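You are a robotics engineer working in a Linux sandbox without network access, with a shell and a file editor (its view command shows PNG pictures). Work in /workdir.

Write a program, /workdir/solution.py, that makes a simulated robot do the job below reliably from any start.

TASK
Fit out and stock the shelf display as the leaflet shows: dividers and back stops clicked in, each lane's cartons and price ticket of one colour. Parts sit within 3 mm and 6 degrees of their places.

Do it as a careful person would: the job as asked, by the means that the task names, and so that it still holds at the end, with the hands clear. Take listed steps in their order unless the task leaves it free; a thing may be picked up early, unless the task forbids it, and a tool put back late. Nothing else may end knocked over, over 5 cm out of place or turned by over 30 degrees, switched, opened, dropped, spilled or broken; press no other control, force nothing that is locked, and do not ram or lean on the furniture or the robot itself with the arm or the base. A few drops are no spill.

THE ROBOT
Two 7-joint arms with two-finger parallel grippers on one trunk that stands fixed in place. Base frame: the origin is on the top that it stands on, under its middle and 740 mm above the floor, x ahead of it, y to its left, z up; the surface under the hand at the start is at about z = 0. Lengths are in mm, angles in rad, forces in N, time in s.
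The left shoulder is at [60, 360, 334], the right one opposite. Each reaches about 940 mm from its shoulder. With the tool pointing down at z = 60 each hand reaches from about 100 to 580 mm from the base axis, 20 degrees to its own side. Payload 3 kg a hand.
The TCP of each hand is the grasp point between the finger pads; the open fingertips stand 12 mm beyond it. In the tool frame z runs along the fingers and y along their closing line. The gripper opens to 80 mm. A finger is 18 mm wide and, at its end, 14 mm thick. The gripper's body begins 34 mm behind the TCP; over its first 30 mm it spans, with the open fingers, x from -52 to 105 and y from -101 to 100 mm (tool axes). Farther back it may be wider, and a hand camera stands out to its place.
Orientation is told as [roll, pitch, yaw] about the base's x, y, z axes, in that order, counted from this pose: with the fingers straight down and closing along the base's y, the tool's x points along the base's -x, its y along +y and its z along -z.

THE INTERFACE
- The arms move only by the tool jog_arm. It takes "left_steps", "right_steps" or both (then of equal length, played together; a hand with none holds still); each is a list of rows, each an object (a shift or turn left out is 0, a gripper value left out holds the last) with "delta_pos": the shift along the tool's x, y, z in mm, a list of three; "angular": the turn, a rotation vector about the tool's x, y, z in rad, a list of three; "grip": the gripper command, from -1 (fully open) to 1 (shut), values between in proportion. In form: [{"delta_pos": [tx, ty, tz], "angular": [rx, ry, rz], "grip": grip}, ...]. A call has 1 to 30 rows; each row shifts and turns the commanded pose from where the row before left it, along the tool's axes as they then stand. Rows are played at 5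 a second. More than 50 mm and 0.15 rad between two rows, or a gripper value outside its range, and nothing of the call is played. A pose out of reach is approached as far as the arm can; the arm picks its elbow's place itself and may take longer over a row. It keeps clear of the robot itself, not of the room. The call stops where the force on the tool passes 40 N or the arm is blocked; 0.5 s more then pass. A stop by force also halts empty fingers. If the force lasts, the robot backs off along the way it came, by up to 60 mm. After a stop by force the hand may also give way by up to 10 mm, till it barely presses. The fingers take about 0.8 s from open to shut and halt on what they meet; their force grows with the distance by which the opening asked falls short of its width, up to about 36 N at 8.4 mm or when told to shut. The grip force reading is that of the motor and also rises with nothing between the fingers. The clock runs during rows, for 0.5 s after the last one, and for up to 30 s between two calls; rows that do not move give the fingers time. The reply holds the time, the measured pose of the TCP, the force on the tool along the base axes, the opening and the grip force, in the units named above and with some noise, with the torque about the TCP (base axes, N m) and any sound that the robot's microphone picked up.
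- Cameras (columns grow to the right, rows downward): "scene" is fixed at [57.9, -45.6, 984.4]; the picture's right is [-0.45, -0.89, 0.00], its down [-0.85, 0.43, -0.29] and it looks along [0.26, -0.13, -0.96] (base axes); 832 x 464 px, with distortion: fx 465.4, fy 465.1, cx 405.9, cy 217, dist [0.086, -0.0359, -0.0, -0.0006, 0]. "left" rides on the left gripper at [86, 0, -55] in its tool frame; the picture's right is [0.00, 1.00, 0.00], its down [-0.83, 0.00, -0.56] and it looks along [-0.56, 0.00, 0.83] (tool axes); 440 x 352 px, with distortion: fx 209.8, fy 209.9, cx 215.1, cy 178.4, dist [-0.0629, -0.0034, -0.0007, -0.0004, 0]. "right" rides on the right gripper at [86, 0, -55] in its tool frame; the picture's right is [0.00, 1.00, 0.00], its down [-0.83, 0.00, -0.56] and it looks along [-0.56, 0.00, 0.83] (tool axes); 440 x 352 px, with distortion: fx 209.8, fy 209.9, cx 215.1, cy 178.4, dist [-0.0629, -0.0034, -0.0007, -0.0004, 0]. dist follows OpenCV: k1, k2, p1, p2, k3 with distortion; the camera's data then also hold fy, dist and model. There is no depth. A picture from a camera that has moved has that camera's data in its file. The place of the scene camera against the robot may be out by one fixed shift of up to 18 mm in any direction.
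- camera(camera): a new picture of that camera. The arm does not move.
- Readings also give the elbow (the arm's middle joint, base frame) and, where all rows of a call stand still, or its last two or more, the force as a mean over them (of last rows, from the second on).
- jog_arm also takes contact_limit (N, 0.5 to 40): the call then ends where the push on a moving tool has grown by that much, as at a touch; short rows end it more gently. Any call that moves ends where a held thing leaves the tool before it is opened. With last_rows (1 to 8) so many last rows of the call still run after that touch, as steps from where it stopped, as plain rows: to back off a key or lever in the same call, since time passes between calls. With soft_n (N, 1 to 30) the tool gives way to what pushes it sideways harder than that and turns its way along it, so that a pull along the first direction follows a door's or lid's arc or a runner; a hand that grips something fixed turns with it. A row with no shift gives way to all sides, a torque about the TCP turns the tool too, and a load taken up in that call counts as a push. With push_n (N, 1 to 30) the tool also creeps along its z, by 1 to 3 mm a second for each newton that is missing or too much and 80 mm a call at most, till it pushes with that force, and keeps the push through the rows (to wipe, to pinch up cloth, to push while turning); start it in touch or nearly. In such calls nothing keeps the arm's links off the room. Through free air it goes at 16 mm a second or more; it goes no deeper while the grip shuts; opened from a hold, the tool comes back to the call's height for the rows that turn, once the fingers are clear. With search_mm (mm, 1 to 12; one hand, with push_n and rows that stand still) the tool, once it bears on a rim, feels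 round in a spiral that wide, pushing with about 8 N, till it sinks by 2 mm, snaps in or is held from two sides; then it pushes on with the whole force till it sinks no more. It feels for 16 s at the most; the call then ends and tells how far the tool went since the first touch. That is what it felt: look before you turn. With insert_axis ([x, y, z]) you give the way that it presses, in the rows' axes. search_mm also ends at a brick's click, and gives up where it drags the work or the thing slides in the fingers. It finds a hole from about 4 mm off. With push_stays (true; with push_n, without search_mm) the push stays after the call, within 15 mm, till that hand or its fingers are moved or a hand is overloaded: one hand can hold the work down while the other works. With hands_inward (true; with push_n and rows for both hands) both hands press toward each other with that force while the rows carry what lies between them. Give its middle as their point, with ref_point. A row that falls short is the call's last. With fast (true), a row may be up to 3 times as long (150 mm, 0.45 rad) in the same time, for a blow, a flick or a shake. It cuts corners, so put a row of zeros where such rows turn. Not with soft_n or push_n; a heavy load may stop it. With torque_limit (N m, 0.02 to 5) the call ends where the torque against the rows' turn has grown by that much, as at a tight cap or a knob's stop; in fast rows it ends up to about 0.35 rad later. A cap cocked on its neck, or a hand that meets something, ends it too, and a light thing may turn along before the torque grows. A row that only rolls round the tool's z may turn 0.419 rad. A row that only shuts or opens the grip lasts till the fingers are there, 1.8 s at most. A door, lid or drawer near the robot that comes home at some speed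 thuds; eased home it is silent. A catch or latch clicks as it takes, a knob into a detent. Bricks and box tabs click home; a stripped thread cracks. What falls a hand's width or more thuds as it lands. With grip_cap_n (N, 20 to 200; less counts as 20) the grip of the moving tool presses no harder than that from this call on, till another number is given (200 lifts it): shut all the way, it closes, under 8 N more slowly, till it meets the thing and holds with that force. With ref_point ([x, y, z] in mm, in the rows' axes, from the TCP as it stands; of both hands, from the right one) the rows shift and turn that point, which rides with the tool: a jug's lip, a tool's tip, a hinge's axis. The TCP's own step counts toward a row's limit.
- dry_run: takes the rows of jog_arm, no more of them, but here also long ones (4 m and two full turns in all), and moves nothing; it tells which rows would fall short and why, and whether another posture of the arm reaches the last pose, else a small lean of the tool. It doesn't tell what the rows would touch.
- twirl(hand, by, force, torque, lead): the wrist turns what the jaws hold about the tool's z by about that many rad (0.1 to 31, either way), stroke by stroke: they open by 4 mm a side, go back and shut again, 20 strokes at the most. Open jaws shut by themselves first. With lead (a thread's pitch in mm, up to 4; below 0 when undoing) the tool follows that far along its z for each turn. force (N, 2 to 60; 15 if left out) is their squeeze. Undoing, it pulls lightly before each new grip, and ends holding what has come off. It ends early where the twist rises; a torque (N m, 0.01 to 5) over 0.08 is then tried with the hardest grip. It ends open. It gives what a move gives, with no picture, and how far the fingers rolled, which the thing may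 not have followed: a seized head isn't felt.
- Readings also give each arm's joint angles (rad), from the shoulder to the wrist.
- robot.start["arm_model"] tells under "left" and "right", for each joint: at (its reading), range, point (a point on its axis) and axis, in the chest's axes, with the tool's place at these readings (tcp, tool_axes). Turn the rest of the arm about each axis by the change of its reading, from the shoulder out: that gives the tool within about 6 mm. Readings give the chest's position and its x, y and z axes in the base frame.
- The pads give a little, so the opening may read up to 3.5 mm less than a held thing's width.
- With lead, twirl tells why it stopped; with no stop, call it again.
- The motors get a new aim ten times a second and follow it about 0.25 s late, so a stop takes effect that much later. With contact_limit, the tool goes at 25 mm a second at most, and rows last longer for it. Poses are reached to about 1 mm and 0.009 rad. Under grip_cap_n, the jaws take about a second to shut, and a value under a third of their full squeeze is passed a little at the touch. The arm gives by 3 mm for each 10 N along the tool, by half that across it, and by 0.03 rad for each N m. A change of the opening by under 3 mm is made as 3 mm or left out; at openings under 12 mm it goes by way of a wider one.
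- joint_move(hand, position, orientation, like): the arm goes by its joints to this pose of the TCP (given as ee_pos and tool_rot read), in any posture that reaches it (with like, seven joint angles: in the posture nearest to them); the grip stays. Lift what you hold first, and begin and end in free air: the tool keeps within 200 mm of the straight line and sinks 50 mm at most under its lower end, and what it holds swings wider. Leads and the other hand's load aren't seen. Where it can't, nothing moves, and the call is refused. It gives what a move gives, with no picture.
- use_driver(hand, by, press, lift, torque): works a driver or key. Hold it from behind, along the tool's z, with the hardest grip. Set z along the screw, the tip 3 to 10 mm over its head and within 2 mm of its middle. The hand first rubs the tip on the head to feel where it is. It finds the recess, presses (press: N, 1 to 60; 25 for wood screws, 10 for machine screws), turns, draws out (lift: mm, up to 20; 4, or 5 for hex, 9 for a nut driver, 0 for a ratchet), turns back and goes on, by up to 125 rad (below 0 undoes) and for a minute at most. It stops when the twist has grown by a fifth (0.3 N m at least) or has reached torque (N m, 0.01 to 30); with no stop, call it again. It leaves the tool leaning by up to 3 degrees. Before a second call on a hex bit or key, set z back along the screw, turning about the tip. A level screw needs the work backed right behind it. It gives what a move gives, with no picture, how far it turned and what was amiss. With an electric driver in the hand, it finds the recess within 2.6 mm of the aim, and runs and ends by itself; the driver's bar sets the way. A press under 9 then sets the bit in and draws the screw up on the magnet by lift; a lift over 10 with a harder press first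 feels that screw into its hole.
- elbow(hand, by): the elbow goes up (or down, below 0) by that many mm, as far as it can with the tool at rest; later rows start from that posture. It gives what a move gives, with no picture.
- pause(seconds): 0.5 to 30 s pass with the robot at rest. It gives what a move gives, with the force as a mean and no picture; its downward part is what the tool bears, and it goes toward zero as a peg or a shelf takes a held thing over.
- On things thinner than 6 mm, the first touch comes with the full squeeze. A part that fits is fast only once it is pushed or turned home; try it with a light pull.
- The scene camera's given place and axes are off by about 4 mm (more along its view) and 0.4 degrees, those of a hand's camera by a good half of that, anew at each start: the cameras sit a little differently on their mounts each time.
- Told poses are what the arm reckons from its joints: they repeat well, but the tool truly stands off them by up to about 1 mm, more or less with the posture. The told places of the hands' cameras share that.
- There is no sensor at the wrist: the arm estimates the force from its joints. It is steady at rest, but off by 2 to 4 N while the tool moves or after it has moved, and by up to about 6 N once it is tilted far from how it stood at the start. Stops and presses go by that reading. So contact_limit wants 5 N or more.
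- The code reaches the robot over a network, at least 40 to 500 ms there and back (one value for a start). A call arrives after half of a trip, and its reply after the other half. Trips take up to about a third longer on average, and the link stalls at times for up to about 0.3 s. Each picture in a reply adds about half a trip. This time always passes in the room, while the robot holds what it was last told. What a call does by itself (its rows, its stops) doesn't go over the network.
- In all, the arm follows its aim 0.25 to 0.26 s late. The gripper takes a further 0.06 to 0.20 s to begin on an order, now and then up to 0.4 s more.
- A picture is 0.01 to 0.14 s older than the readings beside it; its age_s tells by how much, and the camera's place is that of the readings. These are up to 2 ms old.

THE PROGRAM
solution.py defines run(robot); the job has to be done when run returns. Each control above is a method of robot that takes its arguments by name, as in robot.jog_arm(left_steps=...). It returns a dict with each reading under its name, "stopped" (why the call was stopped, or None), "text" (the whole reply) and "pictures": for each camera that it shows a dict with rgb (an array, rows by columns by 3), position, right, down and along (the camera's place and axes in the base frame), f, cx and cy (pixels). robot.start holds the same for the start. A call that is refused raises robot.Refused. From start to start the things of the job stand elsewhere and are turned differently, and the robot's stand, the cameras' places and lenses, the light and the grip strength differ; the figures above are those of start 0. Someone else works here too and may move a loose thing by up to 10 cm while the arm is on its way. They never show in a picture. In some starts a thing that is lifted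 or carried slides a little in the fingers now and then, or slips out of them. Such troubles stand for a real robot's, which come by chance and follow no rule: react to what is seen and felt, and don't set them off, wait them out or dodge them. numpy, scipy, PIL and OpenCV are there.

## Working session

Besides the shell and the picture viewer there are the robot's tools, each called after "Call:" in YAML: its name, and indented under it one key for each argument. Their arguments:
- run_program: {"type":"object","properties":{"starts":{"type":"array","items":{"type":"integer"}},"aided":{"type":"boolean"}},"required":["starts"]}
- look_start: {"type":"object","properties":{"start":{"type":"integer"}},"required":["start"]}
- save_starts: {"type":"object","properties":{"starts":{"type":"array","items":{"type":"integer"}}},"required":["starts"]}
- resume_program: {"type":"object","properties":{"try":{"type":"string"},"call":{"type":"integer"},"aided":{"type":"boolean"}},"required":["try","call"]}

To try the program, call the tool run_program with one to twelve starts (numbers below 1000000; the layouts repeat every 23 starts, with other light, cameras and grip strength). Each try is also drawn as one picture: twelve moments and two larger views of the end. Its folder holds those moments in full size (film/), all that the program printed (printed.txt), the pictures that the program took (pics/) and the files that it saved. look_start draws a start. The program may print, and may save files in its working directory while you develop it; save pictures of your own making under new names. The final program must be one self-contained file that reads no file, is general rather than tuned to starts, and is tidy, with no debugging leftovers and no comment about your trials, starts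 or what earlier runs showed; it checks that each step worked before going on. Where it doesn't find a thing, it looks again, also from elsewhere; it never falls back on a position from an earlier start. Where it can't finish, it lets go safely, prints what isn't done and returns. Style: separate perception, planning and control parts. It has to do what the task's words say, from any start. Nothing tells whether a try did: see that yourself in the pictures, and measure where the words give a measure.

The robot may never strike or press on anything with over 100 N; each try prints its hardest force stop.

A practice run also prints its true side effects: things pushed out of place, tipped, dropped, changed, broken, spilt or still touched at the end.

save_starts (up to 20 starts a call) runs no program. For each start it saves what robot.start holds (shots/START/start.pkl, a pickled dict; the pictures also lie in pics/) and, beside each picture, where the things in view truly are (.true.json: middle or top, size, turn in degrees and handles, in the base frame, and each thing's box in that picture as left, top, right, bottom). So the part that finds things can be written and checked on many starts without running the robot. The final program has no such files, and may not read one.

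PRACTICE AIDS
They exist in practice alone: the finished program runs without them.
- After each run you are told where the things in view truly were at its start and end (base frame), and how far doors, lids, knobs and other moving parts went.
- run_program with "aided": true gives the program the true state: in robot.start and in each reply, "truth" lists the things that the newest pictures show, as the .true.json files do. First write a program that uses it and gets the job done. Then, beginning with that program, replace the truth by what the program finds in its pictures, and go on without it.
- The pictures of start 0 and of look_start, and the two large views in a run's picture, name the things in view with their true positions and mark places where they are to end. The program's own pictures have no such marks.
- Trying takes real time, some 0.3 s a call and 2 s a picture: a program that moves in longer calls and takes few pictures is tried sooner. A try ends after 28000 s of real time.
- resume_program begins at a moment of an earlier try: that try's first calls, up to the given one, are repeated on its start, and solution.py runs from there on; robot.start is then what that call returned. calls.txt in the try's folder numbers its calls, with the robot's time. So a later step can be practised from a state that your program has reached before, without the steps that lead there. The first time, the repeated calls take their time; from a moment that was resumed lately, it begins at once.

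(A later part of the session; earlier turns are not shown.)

```bash
cd /workdir && cat > /tmp/e.py <<'EOF'
exec(open('dev/sub.py').read())
sub('g_tasks.py',
'''def dragged(board''','''def drawback(place, board, where):
    """What speaks against a pose of a board: lack of room, and how far it is from where it stood."""
    distance, angle = apart(place.homes[board], where)
    if distance > board.leeway or angle > WIDEST_TURN:
        return np.inf
    return crampedness(place, board, where) + 20 * angle + 0.5 * max(distance - SHORT_DRAG, 0)


def dragged(board''',
'range(20, int(board.leeway) + 20, 7)','range(13, int(board.leeway) + 20, 7)',
'''            distance, angle = apart(place.homes[board], poses[-1])
            if distance > board.leeway or angle > WIDEST_TURN:
                continue
            cost = crampedness(place, board, poses[-1]) + 0.1 * length + 20 * angle + 0.5 * max(distance - SHORT_DRAG, 0)
''','''            cost = drawback(place, board, poses[-1]) + 0.1 * length
''')
s=open('src/g_tasks.py').read(); a=s.index('def next_drag')
s=s[:a]+'''def drags(place, board, gain):
    """Carries that slide a board so as to gain this much, or that first clear its way, each with its outcome."""
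    for grip, poses, blockers in drag_options(place, board, drawback(place, board, place.boards[board]) - gain)[:40]:
        after = place.without(blockers).after_move(board, poses[-1])
        carry = best_carry(place, grip, [Station(after, grip.part, poses[-1] @ grip.on_board)], 12.0)
        if carry and not blockers:
            yield replace(carry, slide=poses), after
        elif carry and (carry := carry_away(place, blockers[0], apply(poses[-1], board.plate.corners()[0]))):
            yield carry, after


def early_drag(place):
    """A carry toward getting a cramped board into the open while it can still be gripped; None if none is called for."""
    cramped = (board for board, where in place.boards.items() if crampedness(place, board, where) > WORTH_A_DRAG
               and (board is BASE or boxes_in_a_ticket(place, board)))
    return next((carry for board in cramped for carry, _ in drags(place, board, WORTH_A_DRAG)), None)


def freeing_drag(place, seats):
    """A carry toward sliding a board to where one of the seats can be served."""
    cramped = (board for board, where in place.boards.items() if crampedness(place, board, where) > 0)
    return next((carry for board in cramped for carry, after in itertools.islice(drags(place, board, -WORTH_A_DRAG), 5)
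                 if any(route(after, part, seat) for seat in seats for part in after.candidates(seat))), None)
'''
open('src/g_tasks.py','w').write(s)
sub('l_job.py','next_drag(place) if','early_drag(place) if','next_drag(place, is_stuck=True)','freeing_drag(place, seats)')
sub('k_handler.py','''        self.rig.jog(hand, rest=3, soft_n=3)
''','''        self.rig.jog(hand, self.rig.corrected(hand, carry.slide[-1] @ grip), step=2)
        self.rig.jog(hand, rest=3, soft_n=3)
''')
for f in ('dev/feas.py','dev/why.py'):
    s=open(f).read().replace('next_drag(W,True)','freeing_drag(W,seats)').replace('next_drag(W)','early_drag(W)').replace("            if not c:\n                out.append('FAIL","            if not c and (c:=rescue(W,seats)): out.append('RESCUE')\n            if not c:\n                out.append('FAIL").replace("p.seat=c.target.seat","p.seat=c.target.seat; p.moves+=1"); open(f,'w').write(s)
EOF
python3 /tmp/e.py; export OMP_NUM_THREADS=1; (timeout 560 python3 dev/feas.py 0 > /tmp/f0 2>&1 & timeout 560 python3 dev/feas.py 1 > /tmp/f1 2>&1; wait); cat /tmp/f0 /tmp/f1 | sort -n | sed -E 's/ [a-z][0-9]+[lr][^] ]*//g' | cut -c1-230
```

```text
0 20s N21 [c2r<45/<45]
1 33s N22 [f3r<45/<45] [t4r<50/<50]
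2 39s N22 [c3l*<30/<30] [t7l<4/<4]
3 14s N21 DRAG0 base 24>0 [-17. -10.] 0 [t4l<30/<30]
4 35s N20
5 40s N20 DRAG0 base 31>0 [20. 18.] 1
6 40s N21 RESCUE [c8r*<60/<60]
7 51s N22 [b4r<30/<30] [c3r/*] DRAG2 tray 46>19 [34. 11.] 15
8 97s N24 DRAG0 base 85>1 [54. 29.] 4 [c2r/] [f5r*<45/<45] [c5l<30/<30] [t5r<58/<58]
9 65s N21 DRAG0 base 137>5 [67. 17.] 2 [t5r_<30/<30]
10 51s N20 DRAG0 base 19>1 [9. 6.] 2
11 33s N21 [d4r/] DRAG2 tray 39>6 [  7. -26.] 2
12 12s N22 RESCUE [c8r*<60/<60] [t4l*<14/<14]
13 61s N21 [t4r<40/<40]
14 8s N20 
15 50s N20 [clear] DRAG0 base 136>3 [69.  0.] 0
16 7s N21 [c3r<45/<45]
17 36s N20 DRAG0 base 137>5 [67. 31.] 5
18 18s N20 STUCKDRAG tray [-11.  10.]
19 53s N23 [c1l/] RESCUE [c8r<60/<60] [t7l<4/<4]
20 56s N21 [clear] DRAG0 base 148>22 [ 52. -42.] 6 [c1r/]
21 43s N21 [d3r<15/<15]
22 9s N21 [b4l/] [clear] DRAG3 tray 85>32 [41.  0.] 0
```

```bash
cd /workdir && dev/tx.sh 25 12 228 305 | cut -c1-200 | head -70
```

```text
 230 471.5 shut 3.2 33.2 [0.8 2.6 1.1] 
 240 489.5 held [1.3 0.2 1.7 0.3 0.7 0.1] [0.45, 0.54, 0.55, 0.42] 
 240 489.5 base [-0.3 -0.1 -0.5 0 0 -0.] m0.88 n1185
 242 495.4 held [0.2 0 0.3 0.2 0 0.1] [0.39, 0.46, 0.47, 0.38] 
 242 495.4 base [0.1 0.1 -0.4 0 0 -0.] m0.78 n768
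 245 499.6 ins [-0 -0 9.6] [1.8 1.9 1.1] row 1 (left hand): touch 
 246 517.0 ins [0.3 0 7.2] [1.6 1.3 7.9] {'push_n': 10, 'search_mm': 3} 
 247 534.1 ins [-1.6 -1.6 5.9] [-0.6 -5 9.4] {'push_n': 18, 'search_mm': 3} 
 248 551.1 ins [-3.2 -0.5 4.8] [2.5 -1.3 8.7] {'push_n': 28, 'search_mm': 3} 
 248 551.1 SETBACK the back stop did not go home
 250 555.5 RELEAVE [347.5 26.7 7 77.7 0.] left c2.0 w4 o18.0 tip[2 -15 44.] lean1 n2 h90 q[-0.7 1.1 1.6 2.4 -1.2 1.3 -3.3]
 253 558.1 held [-0.4 0.2 0.9 -0.3 -6.4 -0.] [0.31, 0.46, 0.4, 0.2] 
 253 558.1 base [0.1 -0 -0.2 0 0 0.] m0.86 n1153
 253 558.1 SETBACK the back stop needs another way down
 253 558.1 RELEAVE [347.5 26.7 7 77.7 0.] left c1.7 w4 o18.0 tip[0 -15 45.] lean6 n3 h140 q[2.3 0.5 -1.5 2.3 0.7 0.9 1.7]
 263 577.0 held [-0.3 -0 1.1 -0.2 -4.5 -0.1] [0.43, 0.57, 0.38, 0.34] 
 263 577.0 base [0.6 -0.5 -0.4 0 0 -0.] m0.71 n1801
 263 577.0 SETBACK the back stop needs another way down
 263 577.0 RELEAVE [348.2 27.2 7 77.7 0.] left c1.1 w4 o18.0 tip[-1 -15 46.] lean10 n2 h140 q[0.6 -0.2 0.2 2.6 0.3 0.6 1.9]
 270 588.6 held [0 -0.1 0.1 0 -0.1 -0.] [0.62, 0.61, 0.58, 0.48] 
 270 588.6 base [-0.3 0.4 -1 0 0 -0.] m0.81 n1879
 273 597.7 held [0.1 -0.1 0.1 -0.2 -0.2 -0.1] [0.55, 0.53, 0.43, 0.46] 
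 273 597.7 base [-0.1 -0 -0.6 0 0 0.1] m0.80 n968
 276 601.9 ins [-0.7 -0.1 8.] [0 1 1.5] 
 277 604.1 ins [0.6 -0.1 1.] [1 -0.1 2.3] row 7 (left hand): touch 
 278 621.5 ins [0.9 0.1 0.] [-0.3 -6.4 7.] {'push_n': 10, 'search_mm': 3} 
 279 638.5 ins [-0.1 0.2 -0.5] [3.6 -0.6 9.4] {'push_n': 18, 'search_mm': 3} 
 280 655.5 ins [2 1.3 -1.] [5.8 -8.1 8.7] {'push_n': 28, 'search_mm': 3} 
 280 655.5 SETBACK the back stop did not go home
 282 661.0 RELEAVE [160 38 0 0 0.] left c1.4 w4 o18.0 tip[-1 -15 46.] lean11 n2 h140 q[0.6 -0.5 0.6 2.8 0.5 0.9 0.8]
 284 663.6 held [0.6 0 -1.5 -0 3.9 -0.1] [0.51, 0.59, 0.41, 0.32] 
 284 663.6 SETBACK the back stop needs another way down
 284 663.6 RELEAVE [160 38 0 0 0.] left c1.7 w4 o18.0 tip[0 -15 45.] lean7 n2 h140 q[0.7 -0.5 0.6 2.8 0.5 0.9 0.9]
 286 665.4 held [0.1 0 -0.3 0 0.1 -0.1] [0.59, 0.59, 0.43, 0.35] 
 289 674.6 held [0.1 0.1 -0.3 -0.1 0.1 -0.1] [0.53, 0.53, 0.39, 0.35] 
 291 677.5 ins [-0.3 -0.3 2.1] [1.9 2.2 2.9] 
 292 678.9 ins [0.1 -0.1 -0.7] [1.2 2.1 2.3] row 3 (left hand): touch 
 294 680.0 locate2 back stop [160 38.] [-0.2 -0.7 0 0 0 0.7] m0.64 n182 t1.0 v1 
 294 680.0 locate5F back stop [160 38.] [-0.6 -0.7 0.6 -0 -0.2 0.6] m0.64 n182 t1.0 v1 
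 296 686.2 CARRY back stop [160 38 0 0 0.] -> [347.7 26.9 7 77.8 0.] seat cost 1.9
 take right c1.6 w4 o18.0 tip[0 -15 42.] lean0 n2 h140 q[0.8 -0.3 0.5 2.7 0.2 0.8 1.2]
 leave right c0.3 w4 o18.0 tip[0 -15 42.] lean0 n2 h140 q[0.5 -0 0.4 2.4 0 0.8 -0.5]
 302 696.8 locate5 back stop [160 38.] [-0.8 -1.4 0 0 0 -0.] m0.57 n202 t1.0 v1 
 302 696.8 locate5 back stop [160 38.] [-0.8 -1.4 0 0 0 -0.] m0.57 n202 t1.0 v1 
 304 704.3 locate3 back stop [159.2 36.6] [-0 -0 0 0 0 -0.4] m0.01 n197 t-1.0 v1 
 304 704.3 SETBACK the back stop is not seen where it was
```

```bash
cd /workdir && cat dev/heldset.py; sed -n '/^def fit/,$p' src/c_edges.py; grep -n -B12 -A6 "cannot be passed" runs/025_start19/trace.txt | cut -c1-190 | tail -32
```

```text
# collects (kind,colour,initial held pose,[views],truth) from traced runs -> /tmp/held.pkl
exec(open('/workdir/dev/load.py').read())
import re
TN={'divider':'divider','back stop':'stop','fence':'fence','carton':'carton','ticket':'ticket','header':'header'}
def heldcases(run):
    R=Run(run); L={n:r for n,k,a,r in log(run)}; cur=None; out=[]
    for l in R.trace:
        m=re.match(r'\s*(\d+)\s+\S+\s+(.*)',l)
        if not m: continue
        c,t=int(m[1]),m[2]
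        if t.startswith('CARRY'):
            q=re.match(r'CARRY (.*?) \[\s*(\S+)\s+(\S+)',t); W=R.place(c); cur=None
            if 'HANDOVER' in t: continue
            ps=[p for p in W.parts if p.name==q[1]]
            if ps: cur=dict(p=min(ps,key=lambda p:np.linalg.norm(p.pose[:2,3]-(float(q[2]),float(q[3])))),W=W,pre=[],held=[],run=run); out.append(cur)
        elif cur is None: continue
        elif re.match(r'locate[35] ',t) and 'shut' not in cur: cur['pre'].append(c)
        elif t.startswith('shut') and 'shut' not in cur: cur['shut']=L[c]
        elif t.startswith('held'): cur['held'].append(c)
    res=[]
    for k in out:
        if 'shut' not in k or not k['held']: continue
        p=k['p']; V=[R.view(c) for c in k['pre']]; h=V[0].hand
        f=Watch(k['W']).locate(p,V,4.0); T=toolof(k['shut'],h); held=inverse(T)@f.pose
        g=min(GRASPS[p.kind],key=lambda g:apart(g.tool,inverse(held))[0]+50*apart(g.tool,inverse(held))[1])
        res.append((run,p.kind.name,p.colour,squared(held,g),g.width,k['held'][:2]))
    return res
if __name__=='__main__':
    pickle.dump(sum((heldcases((int(sys.argv[1]),int(s))) for s in sys.argv[2:]),[]),open('/tmp/held.pkl','wb'))
def fit(edges, body, guess, views, doubt, moves=FLAT_MOVES, others=Boxes(), pivot=None):
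    """Moves a model till its edges lie on the pictures'; `doubt` is how far the guess may be off along each move."""
    doubt, amount = np.array(doubt, float), np.zeros(len(moves))
    pivot = apply(guess, edges.point.mean(0)) if pivot is None else pivot
    views = [view for view in views if view.shows(apply(guess, edges.point[::7])).any()]

    def traced(reach):
        where = moved(guess, amount @ moves, pivot)
        placed, blocking = edges.at(where), others + body.at(where)
        for view in views:
            traces = Traces(view, placed, blocking, reach(view))
            yield traces, traces.sensitivity(pivot + (amount @ moves)[:3]) @ moves.T

    if not views:
        return Fit(guess, 0.0, 0)
    found = list(traced(lambda view: np.ceil(3 + 1.5 * doubt[0] * view.focal[0] / np.linalg.norm(pivot - view.eye))))
    slopes = np.vstack([slope for _, slope in found] + [np.zeros(len(moves))])
    steps = np.clip(np.ceil(doubt * np.percentile(np.abs(slopes), 80, axis=0) / 1.5), 1, 9).astype(int)
    trials = grid_of(*[np.linspace(-1, 1, 2 * n + 1) if k < 3 else [0.0] for k, n in enumerate(steps)])
    merit = sum(traces.merit((trials * doubt) @ slope.T) for traces, slope in found)
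    amount = trials[(merit * (1 - 0.06 * (trials ** 2).sum(1))).argmax()] * doubt
    for spread in (2.5, 1.8, 1.2, 1.0):
        square, pull = np.diag(4 / doubt ** 2), -4 * amount / doubt ** 2
        for traces, slope in traced(lambda view: 5):
            offset, strength = traces.nearest(spread)
            weight = robust_weights(offset, strength, spread)
            square, pull = square + slope.T @ (slope * weight[:, None]), pull + slope.T @ (weight * offset)
        amount += np.linalg.solve(square, pull)
    matched = np.concatenate([traces.matched() for traces, _ in traced(lambda view: 3)])
    return Fit(moved(guess, amount @ moves, pivot), matched.sum() / max(len(matched), 10), len(matched))
120- 253  466.0    ins [ 0.5 -0.8 -0.6] [ 2.2 -0.4  1.7]  row 4 (left hand): touch 
121- 255  466.9   locate2 green carton [430.  88.] [-0.1  0.3  0.   0.   0.  -0.4] m0.65 n150 t1.0 v1 | true [ 1.3 -0.1  0. ] dyaw 0 tilt 0/0
122- 255  466.9   locate5F green carton [430.  88.] [-0.2  0.1  0.  -0.2  0.1 -0.3] m0.66 n150 t1.0 v1 | true [ 1.3 -0.1 -0. ] dyaw 0 tilt 0/0
123- 257  472.3 CARRY back stop [ 338.6 -270.4   25.   -28.3   90. ] -> [ 337.5 -139.7    7.   -89.7    0. ] seat HANDOVER cost 7.7
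124-      take left c0.6 w36 o50.0 tip[0. 4. 3.] lean15 n2 h140 q[ 0.8  0.8  0.6  1.4 -0.6  1.4 -0.6]
125-      leave right c1.6 w4 o18.0 tip[  0. -15.  42.] lean0 n2 h140 q[ 0.8 -0.5 -0.1  2.9 -0.1  0.8 -0.8]
126- 262  479.6   locate5 back stop [ 338.6 -270.4] [-1.1  0.   0.6  0.   1.   0. ] m0.45 n197 t1.0 v1 
127- 262  479.6   locate5 back stop [ 338.6 -270.4] [-1.1  0.   0.6  0.   1.   0. ] m0.45 n197 t1.0 v1 
128- 264  485.8   locate3 back stop [ 337.3 -270.4] [-0.2 -0.2 -0.5 -1.7 -0.1  6.7] m0.35 n188 t0.7 v1 
129- 264  485.8   locate3 back stop [ 337.3 -270.4] [-0.2  0.2 -0.6 -2.1  0.   5. ] m0.39 n384 t0.8 v2 
130- 269  492.1   shut 35.3 34.8 [0.9 0.3 2.9] 
131- 277  503.7   held [ 2.8  0.3  6.4 -0.3 -9.7  0.6] [0.37, 0.59, 0.63, 0.07] 
132: 277  503.7 SETBACK the back stop cannot be passed on as it is held
133- 281  508.8   held [-0.1 -0.   0.  -0.2 -0.   0.3] [0.57, 0.57, 0.53, 0.17] 
134- 284  517.2   held [ 0.1  0.1 -0.1 -0.1  0.1  0.1] [0.45, 0.45, 0.41, 0.11] 
135- 285  518.6    ins [-0.5  3.  -0.2] [ 0.   1.1 -0.1]   
136- 286  519.3    ins [-0.2  1.6 -0.1] [0.1 1.1 0.4]   
137- 287  520.6    ins [ 0.1 -0.6 -0.4] [0.  0.5 2.2]  row 4 (left hand): touch 
138- 289  521.6   locate2 back stop [439.5  18.5] [-0.   0.  -0.3  0.  -0.2 -0. ] m0.48 n175 t1.0 v1 
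```

```bash
cd /workdir && cat > /tmp/e.py <<'EOF'
exec(open('dev/sub.py').read())
s=open('src/k_handler.py').read()
a=s.index('    def check_hold(self):'); b=s.index('    def _arrive(')
s=s[:a]+s[b:]
s=s.replace('self.check_hold()','self.arms.check_hold()').replace('self._drop_hold(','self.arms.drop_hold(').replace('self._is_gripping(','self.arms.is_gripping(')
open('src/k_handler.py','w').write(s)
sub('k_handler.py',
'''        hold = self.arms.hold
        free =''','''        hold, where = self.arms.hold, self.arms.hold.part.pose
        free =''',
'self.place.note(hold.part, hold.part.pose)','self.place.note(hold.part, where)',
'''                is_in |= not hold.has_slid() and abs(height()) < rim - 2.5''','''                is_in |= (clicks or not hold.has_slid()) and abs(height()) < rim - 2.5''')
sub('i_arms.py',
'''    def look(self, hand):''','''    def is_gripping(self, hand, grasp):
        return max(grasp.width - 4.0, 1.0) < self.rig.opening(hand) < grasp.span + 2.5

    def check_hold(self):
        """Notes where the held part has got to, or that it has slipped out."""
        hold = self.hold
        if hold and not self.is_gripping(hold.hand, hold.grasp):
            self.drop_hold("slipped out of the fingers")
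        if hold:
            hold.part.pose = self.rig.tool(hold.hand) @ hold.pose

    def drop_hold(self, why):
        """The held part counts as lost, halfway along its way since it was last felt."""
        hold, self.hold = self.hold, None
        hold.part.pose = between(hold.part.pose, self.rig.tool(hold.hand) @ hold.pose, 0.5)
        self.place.lose(hold.part)
        raise Setback(f"the {hold.part.name} {why}", hold.part.middle())

    def look(self, hand):''',
'''                self._hop(hand, start + (goal - start) * (k + 1) / count)
''','''                self._hop(hand, start + (goal - start) * (k + 1) / count)
                self.check_hold()
''')
sub('e_workplace.py',
'''        """Finds the kit as it was laid out, and tells what is missing."""''','''        """Finds the kit as it was laid out; loose parts that are not found count as lost."""''',
'''        missing = ["leaflet"] * (self.leaflet is None) + [board.name for board in poses if board not in self.boards]
''','''        self.lost = []
''',
'''            missing += [kind.name] * (count - len(found))
        return missing
''','''            self.lost += [Part(kind, colour, pose(BENCH_MIDDLE)) for _ in range(count - len(found))]

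    def missing(self):
        """What has not been found and cannot be done without."""
        return ["leaflet"] * (self.leaflet is None) + [board.name for board in (BASE, RACK, TRAY) if board not in self.boards]
''',
'''BENCH_FRONT = -85.0
''','''BENCH_FRONT, BENCH_MIDDLE = -85.0, (350.0, -300.0, 0.0)
''',
'''        known = self.leaflet is not None and BASE in self.boards and RACK in self.boards
''','''        known = not self.missing()
''')
s=open('src/l_job.py').read(); a=s.index('    def run(self):'); b=s.index('def run(robot)')
s=s[:a]+'''    def run(self):
        self.survey()
        if self.place.missing():
            print(f"Nothing is done, as this was not found: {', '.join(self.place.missing())}.")
        else:
            self.assemble()

    def survey(self):
        """Finds the kit, from more places if need be, and calibrates the cameras on it."""
        rig, place, views = self.rig, self.place, self.first_views
        self._calibrate(views, {view.hand: rough_mount(view, rig.told_mount[view.hand]) for view in views}, [])
        place.note_walls(views)
        for hand in HANDS:
            self.arms.rise(hand, TALLEST + 50)
        for columns in SWEEPS:
            views += self.arms.sweep(place.right + columns)
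            place.note_walls(views)
            place.read_survey(views)
            if place.marks():
                self._calibrate(views, rig.mount, place.marks())
                place.read_survey(views)
            if not place.missing() and not place.lost:
                break

    def _calibrate(self, views, mounts, marks):
        self.rig.mount = calibrate(views, mounts, marks, self.place.things() if marks else Boxes())
        for view in views:
            view.mount_at(self.rig.mount[view.hand])

    def assemble(self):
        """Goes through the leaflet's steps, looks the display over, and makes good what is amiss."""
        for _ in range(2):
            for step in STEPS:
                self.fill(step)
            self.attempt(self.look_again, self.place.base[:3, 3])
            if not self.place.open_seats(SEATS):
                break
        if self.arms.hold:
            self.attempt(self.handler.let_go)
        for hand in HANDS:
            self.attempt(self.arms.park, hand)
        for seat in self.place.open_seats(SEATS):
            print(f"Not done: the {seat.kind.name} at {seat.pose[:2, 3]} on the base.")

    def fill(self, step):
        """Fills the seats of one step."""
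        place, setbacks, may_drag, may_search = self.place, 0, True, True
        for _ in range(6 * len(step) + MOST_SETBACKS):
            seats = place.open_seats(step)
            if self.arms.hold:
                way = way_to_leave(place, self.arms.hold) if self.arms.hold.tries < 10 else None
                done = self.attempt(self.handler.leave, *way) if way else self.attempt(self.handler.let_go)
            elif not seats or setbacks >= MOST_SETBACKS:
                return
            else:
                early = early_drag(place) if may_drag and self.drags < MOST_DRAGS else None
                carry = early or next_carry(place, seats) or freeing_drag(place, seats) or rescue(place, seats)
                if carry:
                    done = self.attempt(self.handler.drag if carry.slide else self.handler.carry, carry)
                elif may_search:
                    done = self.attempt(self.search, seats)
                else:
                    return
                self.drags += bool(early)
                may_drag, may_search = bool(early) or not done, bool(carry)
            setbacks += not done

    def attempt(self, action, *arguments):
        """Tries an action; after a setback the hands draw back and the cameras look again."""
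        try:
            action(*arguments)
            return True
        except Setback as setback:
            print(setback)
            point = setback.point
        for _ in range(3):
            try:
                self.arms.check_hold()
                self.handler.withdraw()
                if point is not None:
                    self.look_again(point)
                break
            except Setback as setback:
                print(setback)
                point = point if setback.point is None else setback.point
        return False

    def look_again(self, point):
        """Looks at a spot from three sides, and over the whole bench if a part is missing there."""
        views = self.arms.look_round(point, 290, (0.0, 2.1, -2.1))
        self.watch.update(views, point)
        if self.place.lost:
            self.watch.update(views + self.arms.sweep(self.place.right + SWEEPS[0]), point)

    def search(self, seats):
        """With no way to go on, looks from nearer and from other sides at the parts needed, and on the boards."""
        place = self.place
        needed = dict.fromkeys(place.lost + [part for seat in seats for part in place.candidates(seat)])
        points = [part.middle() for part in needed] + [where[:3, 3] for where in place.boards.values()]
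        for k, point in enumerate(points):
            if place.lost or k < len(needed):
                self.watch.update(self.arms.look_round(point, 230, (1.05, np.pi, -1.05)), point)


'''+s[b:]
s=s.replace('MOST_DRAGS = 6\n','MOST_DRAGS = 6\nSWEEPS = np.linspace((950, 1080), (190, 310), 4).T  # where the cameras go, counted from the wall on the right\n')
open('src/l_job.py','w').write(s)
sub('i_arms.py','''    def look_round(self, point, distance, headings, hands=None):
        """Pictures of a point from several sides."""
        hands = hands or nearest_hands(point[1])
''','''    def look_round(self, point, distance, headings):
        """Pictures of a spot on the bench from several sides."""
        hands, point = nearest_hands(point[1]), np.array([*point[:2], 30.0])
''',
'''                self.park(other_hand(hand))
                self.rise(hand, TALLEST_PART + 50)
                effort = np.linalg.norm((joints - self.rig.joints(hand)) * JOINT_SWEEP, axis=1) / 1000
                with contextlib.suppress(NoWay):
''','''                with contextlib.suppress(NoWay):
                    self.park(other_hand(hand))
                    self.rise(hand, TALLEST_PART + 50)
                    effort = np.linalg.norm((joints - self.rig.joints(hand)) * JOINT_SWEEP, axis=1) / 1000
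''')
EOF
python3 /tmp/e.py
cat > dev/drop.py <<'EOF'

# ---- development: lets parts fall on purpose, to practise the recovery ----
_DR=dict(rng=None,mode=None,done=set()); _CAP[0]=45
_ODDS={'carton':.35,'back stop':.3,'divider':.15,'fence':.25,'ticket':.25}
def _slip(arms):
    rig=arms.rig; hand=arms.hold.hand; _DR['mode']=None
    note('DROP',arms.hold.part.name,_P(rig.tool(hand)@arms.hold.pose))
    rig.set_fingers(hand,rig.opening(hand)+8); rig.set_fingers(hand,0)
def _plan_drop(s):
    if _DR['rng'] is None: _DR['rng']=np.random.default_rng(int(_J[0].first_views[0].rgb.sum())+_SEED)
    r=_DR['rng']; p=s.arms.hold.part; _DR['mode']=None
    if p not in _DR['done'] and r.random()<_ODDS.get(p.kind.name,0):
        u=r.random(); _DR['mode']=['up',r.uniform(.1,1)] if u<.6 else ['hop',r.integers(1,4)]
    _DR['done'].add(p)
_SEED=0
_wrap(Handler,'_lift',before=_plan_drop)
def _drop_up(s,*a):
    m=_DR['mode']; h=s.arms.hold
    if m and m[0]=='up' and h and h.hand in s.way_down:
        aim=s.rig.aim[h.hand]; ch=spaced([aim]+[t for t in s.way_down[h.hand][::-1] if t[2,3]>aim[2,3]+2],5)
        s.rig.jog(h.hand,*ch[1:max(int(m[1]*len(ch)),2)]); _slip(s.arms)
_wrap(Handler,'withdraw',before=_drop_up)
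def _drop_hop(s,m_,r,hand,*a):
    m=_DR['mode']
    if m and m[0]=='hop' and s.hold and s.hold.hand==hand:
        m[1]-=1
        if m[1]<=0: _slip(s)
_wrap(Arms,'_hop',after=_drop_hop)
EOF
sed -i 's/^_wrap(Job,.look_again.*/&\n_wrap(Job,"search",before=lambda s,p:(_state(),note("SEARCH",[q.name for q in s.place.lost])))\n_wrap(Watch,"update",before=lambda s,v,p:(_state(),note("  UPDATE",len(v),p.round())))/' dev/trace.py
sed -n '/^def between/,/^def spaced/p' src/a_geometry.py; sed -n '/^def camera_pose/,$p' src/f_motion.py; cat dev/mock.py | head -20; dev/build.sh dev/drop.py
```

```text
def between(a, b, share):
    turn = a[:3, :3] @ rot_of(share * rotvec_of(a[:3, :3].T @ b[:3, :3]))
    return pose(a[:3, 3] + share * (b[:3, 3] - a[:3, 3]), turn)


def spaced(poses, step):
def camera_pose(eye, heading, tilt):
    """A camera that looks down, tilted toward a heading, with the fingers on that side."""
    return pose(eye, rot_z(heading) @ rot_y(-tilt) @ np.array([[0.0, 1, 0], [1, 0, 0], [0, 0, -1]]))


def cameras_round(point, distance, heading):
    """Camera poses that show a point clear of the fingers, those nearest to the heading first."""
    for turn in (0, 0.35, -0.35, 0.7, -0.7):
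        for tilt in (0.55, 0.35, 0.8):
            back = rot_z(heading + turn) @ rot_y(-tilt + 0.1) @ Z
            yield camera_pose(point + distance * back, heading + turn, tilt)
class Mock:
    """kinematics only; pictures are the start's with the moved camera"""
    class Refused(Exception): pass
    def __init__(s,n):
        s.start=start(n); s.q={h:np.array(s.start[h+'_joint angles']) for h in HANDS}; s.gap={h:80. for h in HANDS}; s.t=0; s.calls=0
        s.mount=Rig(s).told_mount; s.aim={h:tool_pose(h,s.q[h]) for h in HANDS}; s.trail=[]
    def reply(s):
        r={'t':s.t,'stopped':None,'text':''}; s.calls+=1
        for h in HANDS:
            T=tool_pose(h,s.q[h]); r.update({h+'_ee_pos':T[:3,3],h+'_tool_rot':Rotation.from_matrix(T[:3,:3]@TOOL_DOWN).as_euler('xyz'),h+'_joint angles':s.q[h].copy(),h+'_finger_gap':s.gap[h],h+'_force':np.zeros(3)})
        return r
    def joint_move(s,hand,position,orientation,like):
        s.t+=1+np.abs(like-s.q[hand]).max()/.75; s.q[hand]=np.array(like); s.aim[hand]=tool_pose(hand,s.q[hand]); return s.reply()
    def jog_arm(s,left_steps=None,right_steps=None,**k):
        for h,rows in (('left',left_steps),('right',right_steps)):
            for r in rows or []:
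                s.aim[h]=s.aim[h]@pose(r.get('delta_pos',(0,0,0)),rot_of(r.get('angular',(0,0,0)))); s.q[h],ok=follow(h,s.q[h],s.aim[h]); s.t+=.2
                if not ok or limit_margin(s.q[h])<0: print('  mock: row fell short',h,s.q[h])
                if 'grip' in r: s.gap[h]=40*(1-r['grip'])
        s.t+=.5; return s.reply()
built
```

```bash
cd /workdir && cat > /tmp/e.py <<'EOF'
exec(open('dev/sub.py').read())
sub('k_handler.py',
'''        hold, where = self.arms.hold, self.arms.hold.part.pose
        free =''','''        hold = self.arms.hold
        free =''',
'self.place.note(hold.part, where)\n            hold.part.mishaps','self.place.note(hold.part, hold.part.pose)\n            hold.part.mishaps')
sub('i_arms.py','''            hold.part.pose = self.rig.tool(hold.hand) @ hold.pose
''','''            self.felt_at = self.rig.tool(hold.hand) @ hold.pose
''','between(hold.part.pose, self','between(self.felt_at, self',
'''        self.hold = None
''','''        self.hold = self.felt_at = None
''',
'''    def check_hold(self):''','''    def take_hold(self, hold):
        self.hold, self.felt_at = hold, self.rig.tool(hold.hand) @ hold.pose

    def check_hold(self):''',
'''        if hold:
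            self.felt_at = self.rig.tool(hold.hand) @ hold.pose
''','''        if hold:
            self.take_hold(hold)
''')
sub('k_handler.py','self.arms.hold = Hold(part, take.hand, held, take.grasp, carry.target)','self.arms.take_hold(Hold(part, take.hand, held, take.grasp, carry.target))',
'self.arms.hold = Hold(hold.part, taker, squared(inverse(self.rig.tool(taker)) @ where, grasp), grasp, hold.target)',
'''held = squared(inverse(self.rig.tool(taker)) @ where, grasp)
        self.arms.take_hold(Hold(hold.part, taker, held, grasp, hold.target))''')
EOF
python3 /tmp/e.py; dev/build.sh dev/drop.py; python3 -m pyflakes solution.py 2>/dev/null | head
```

```text
built
```

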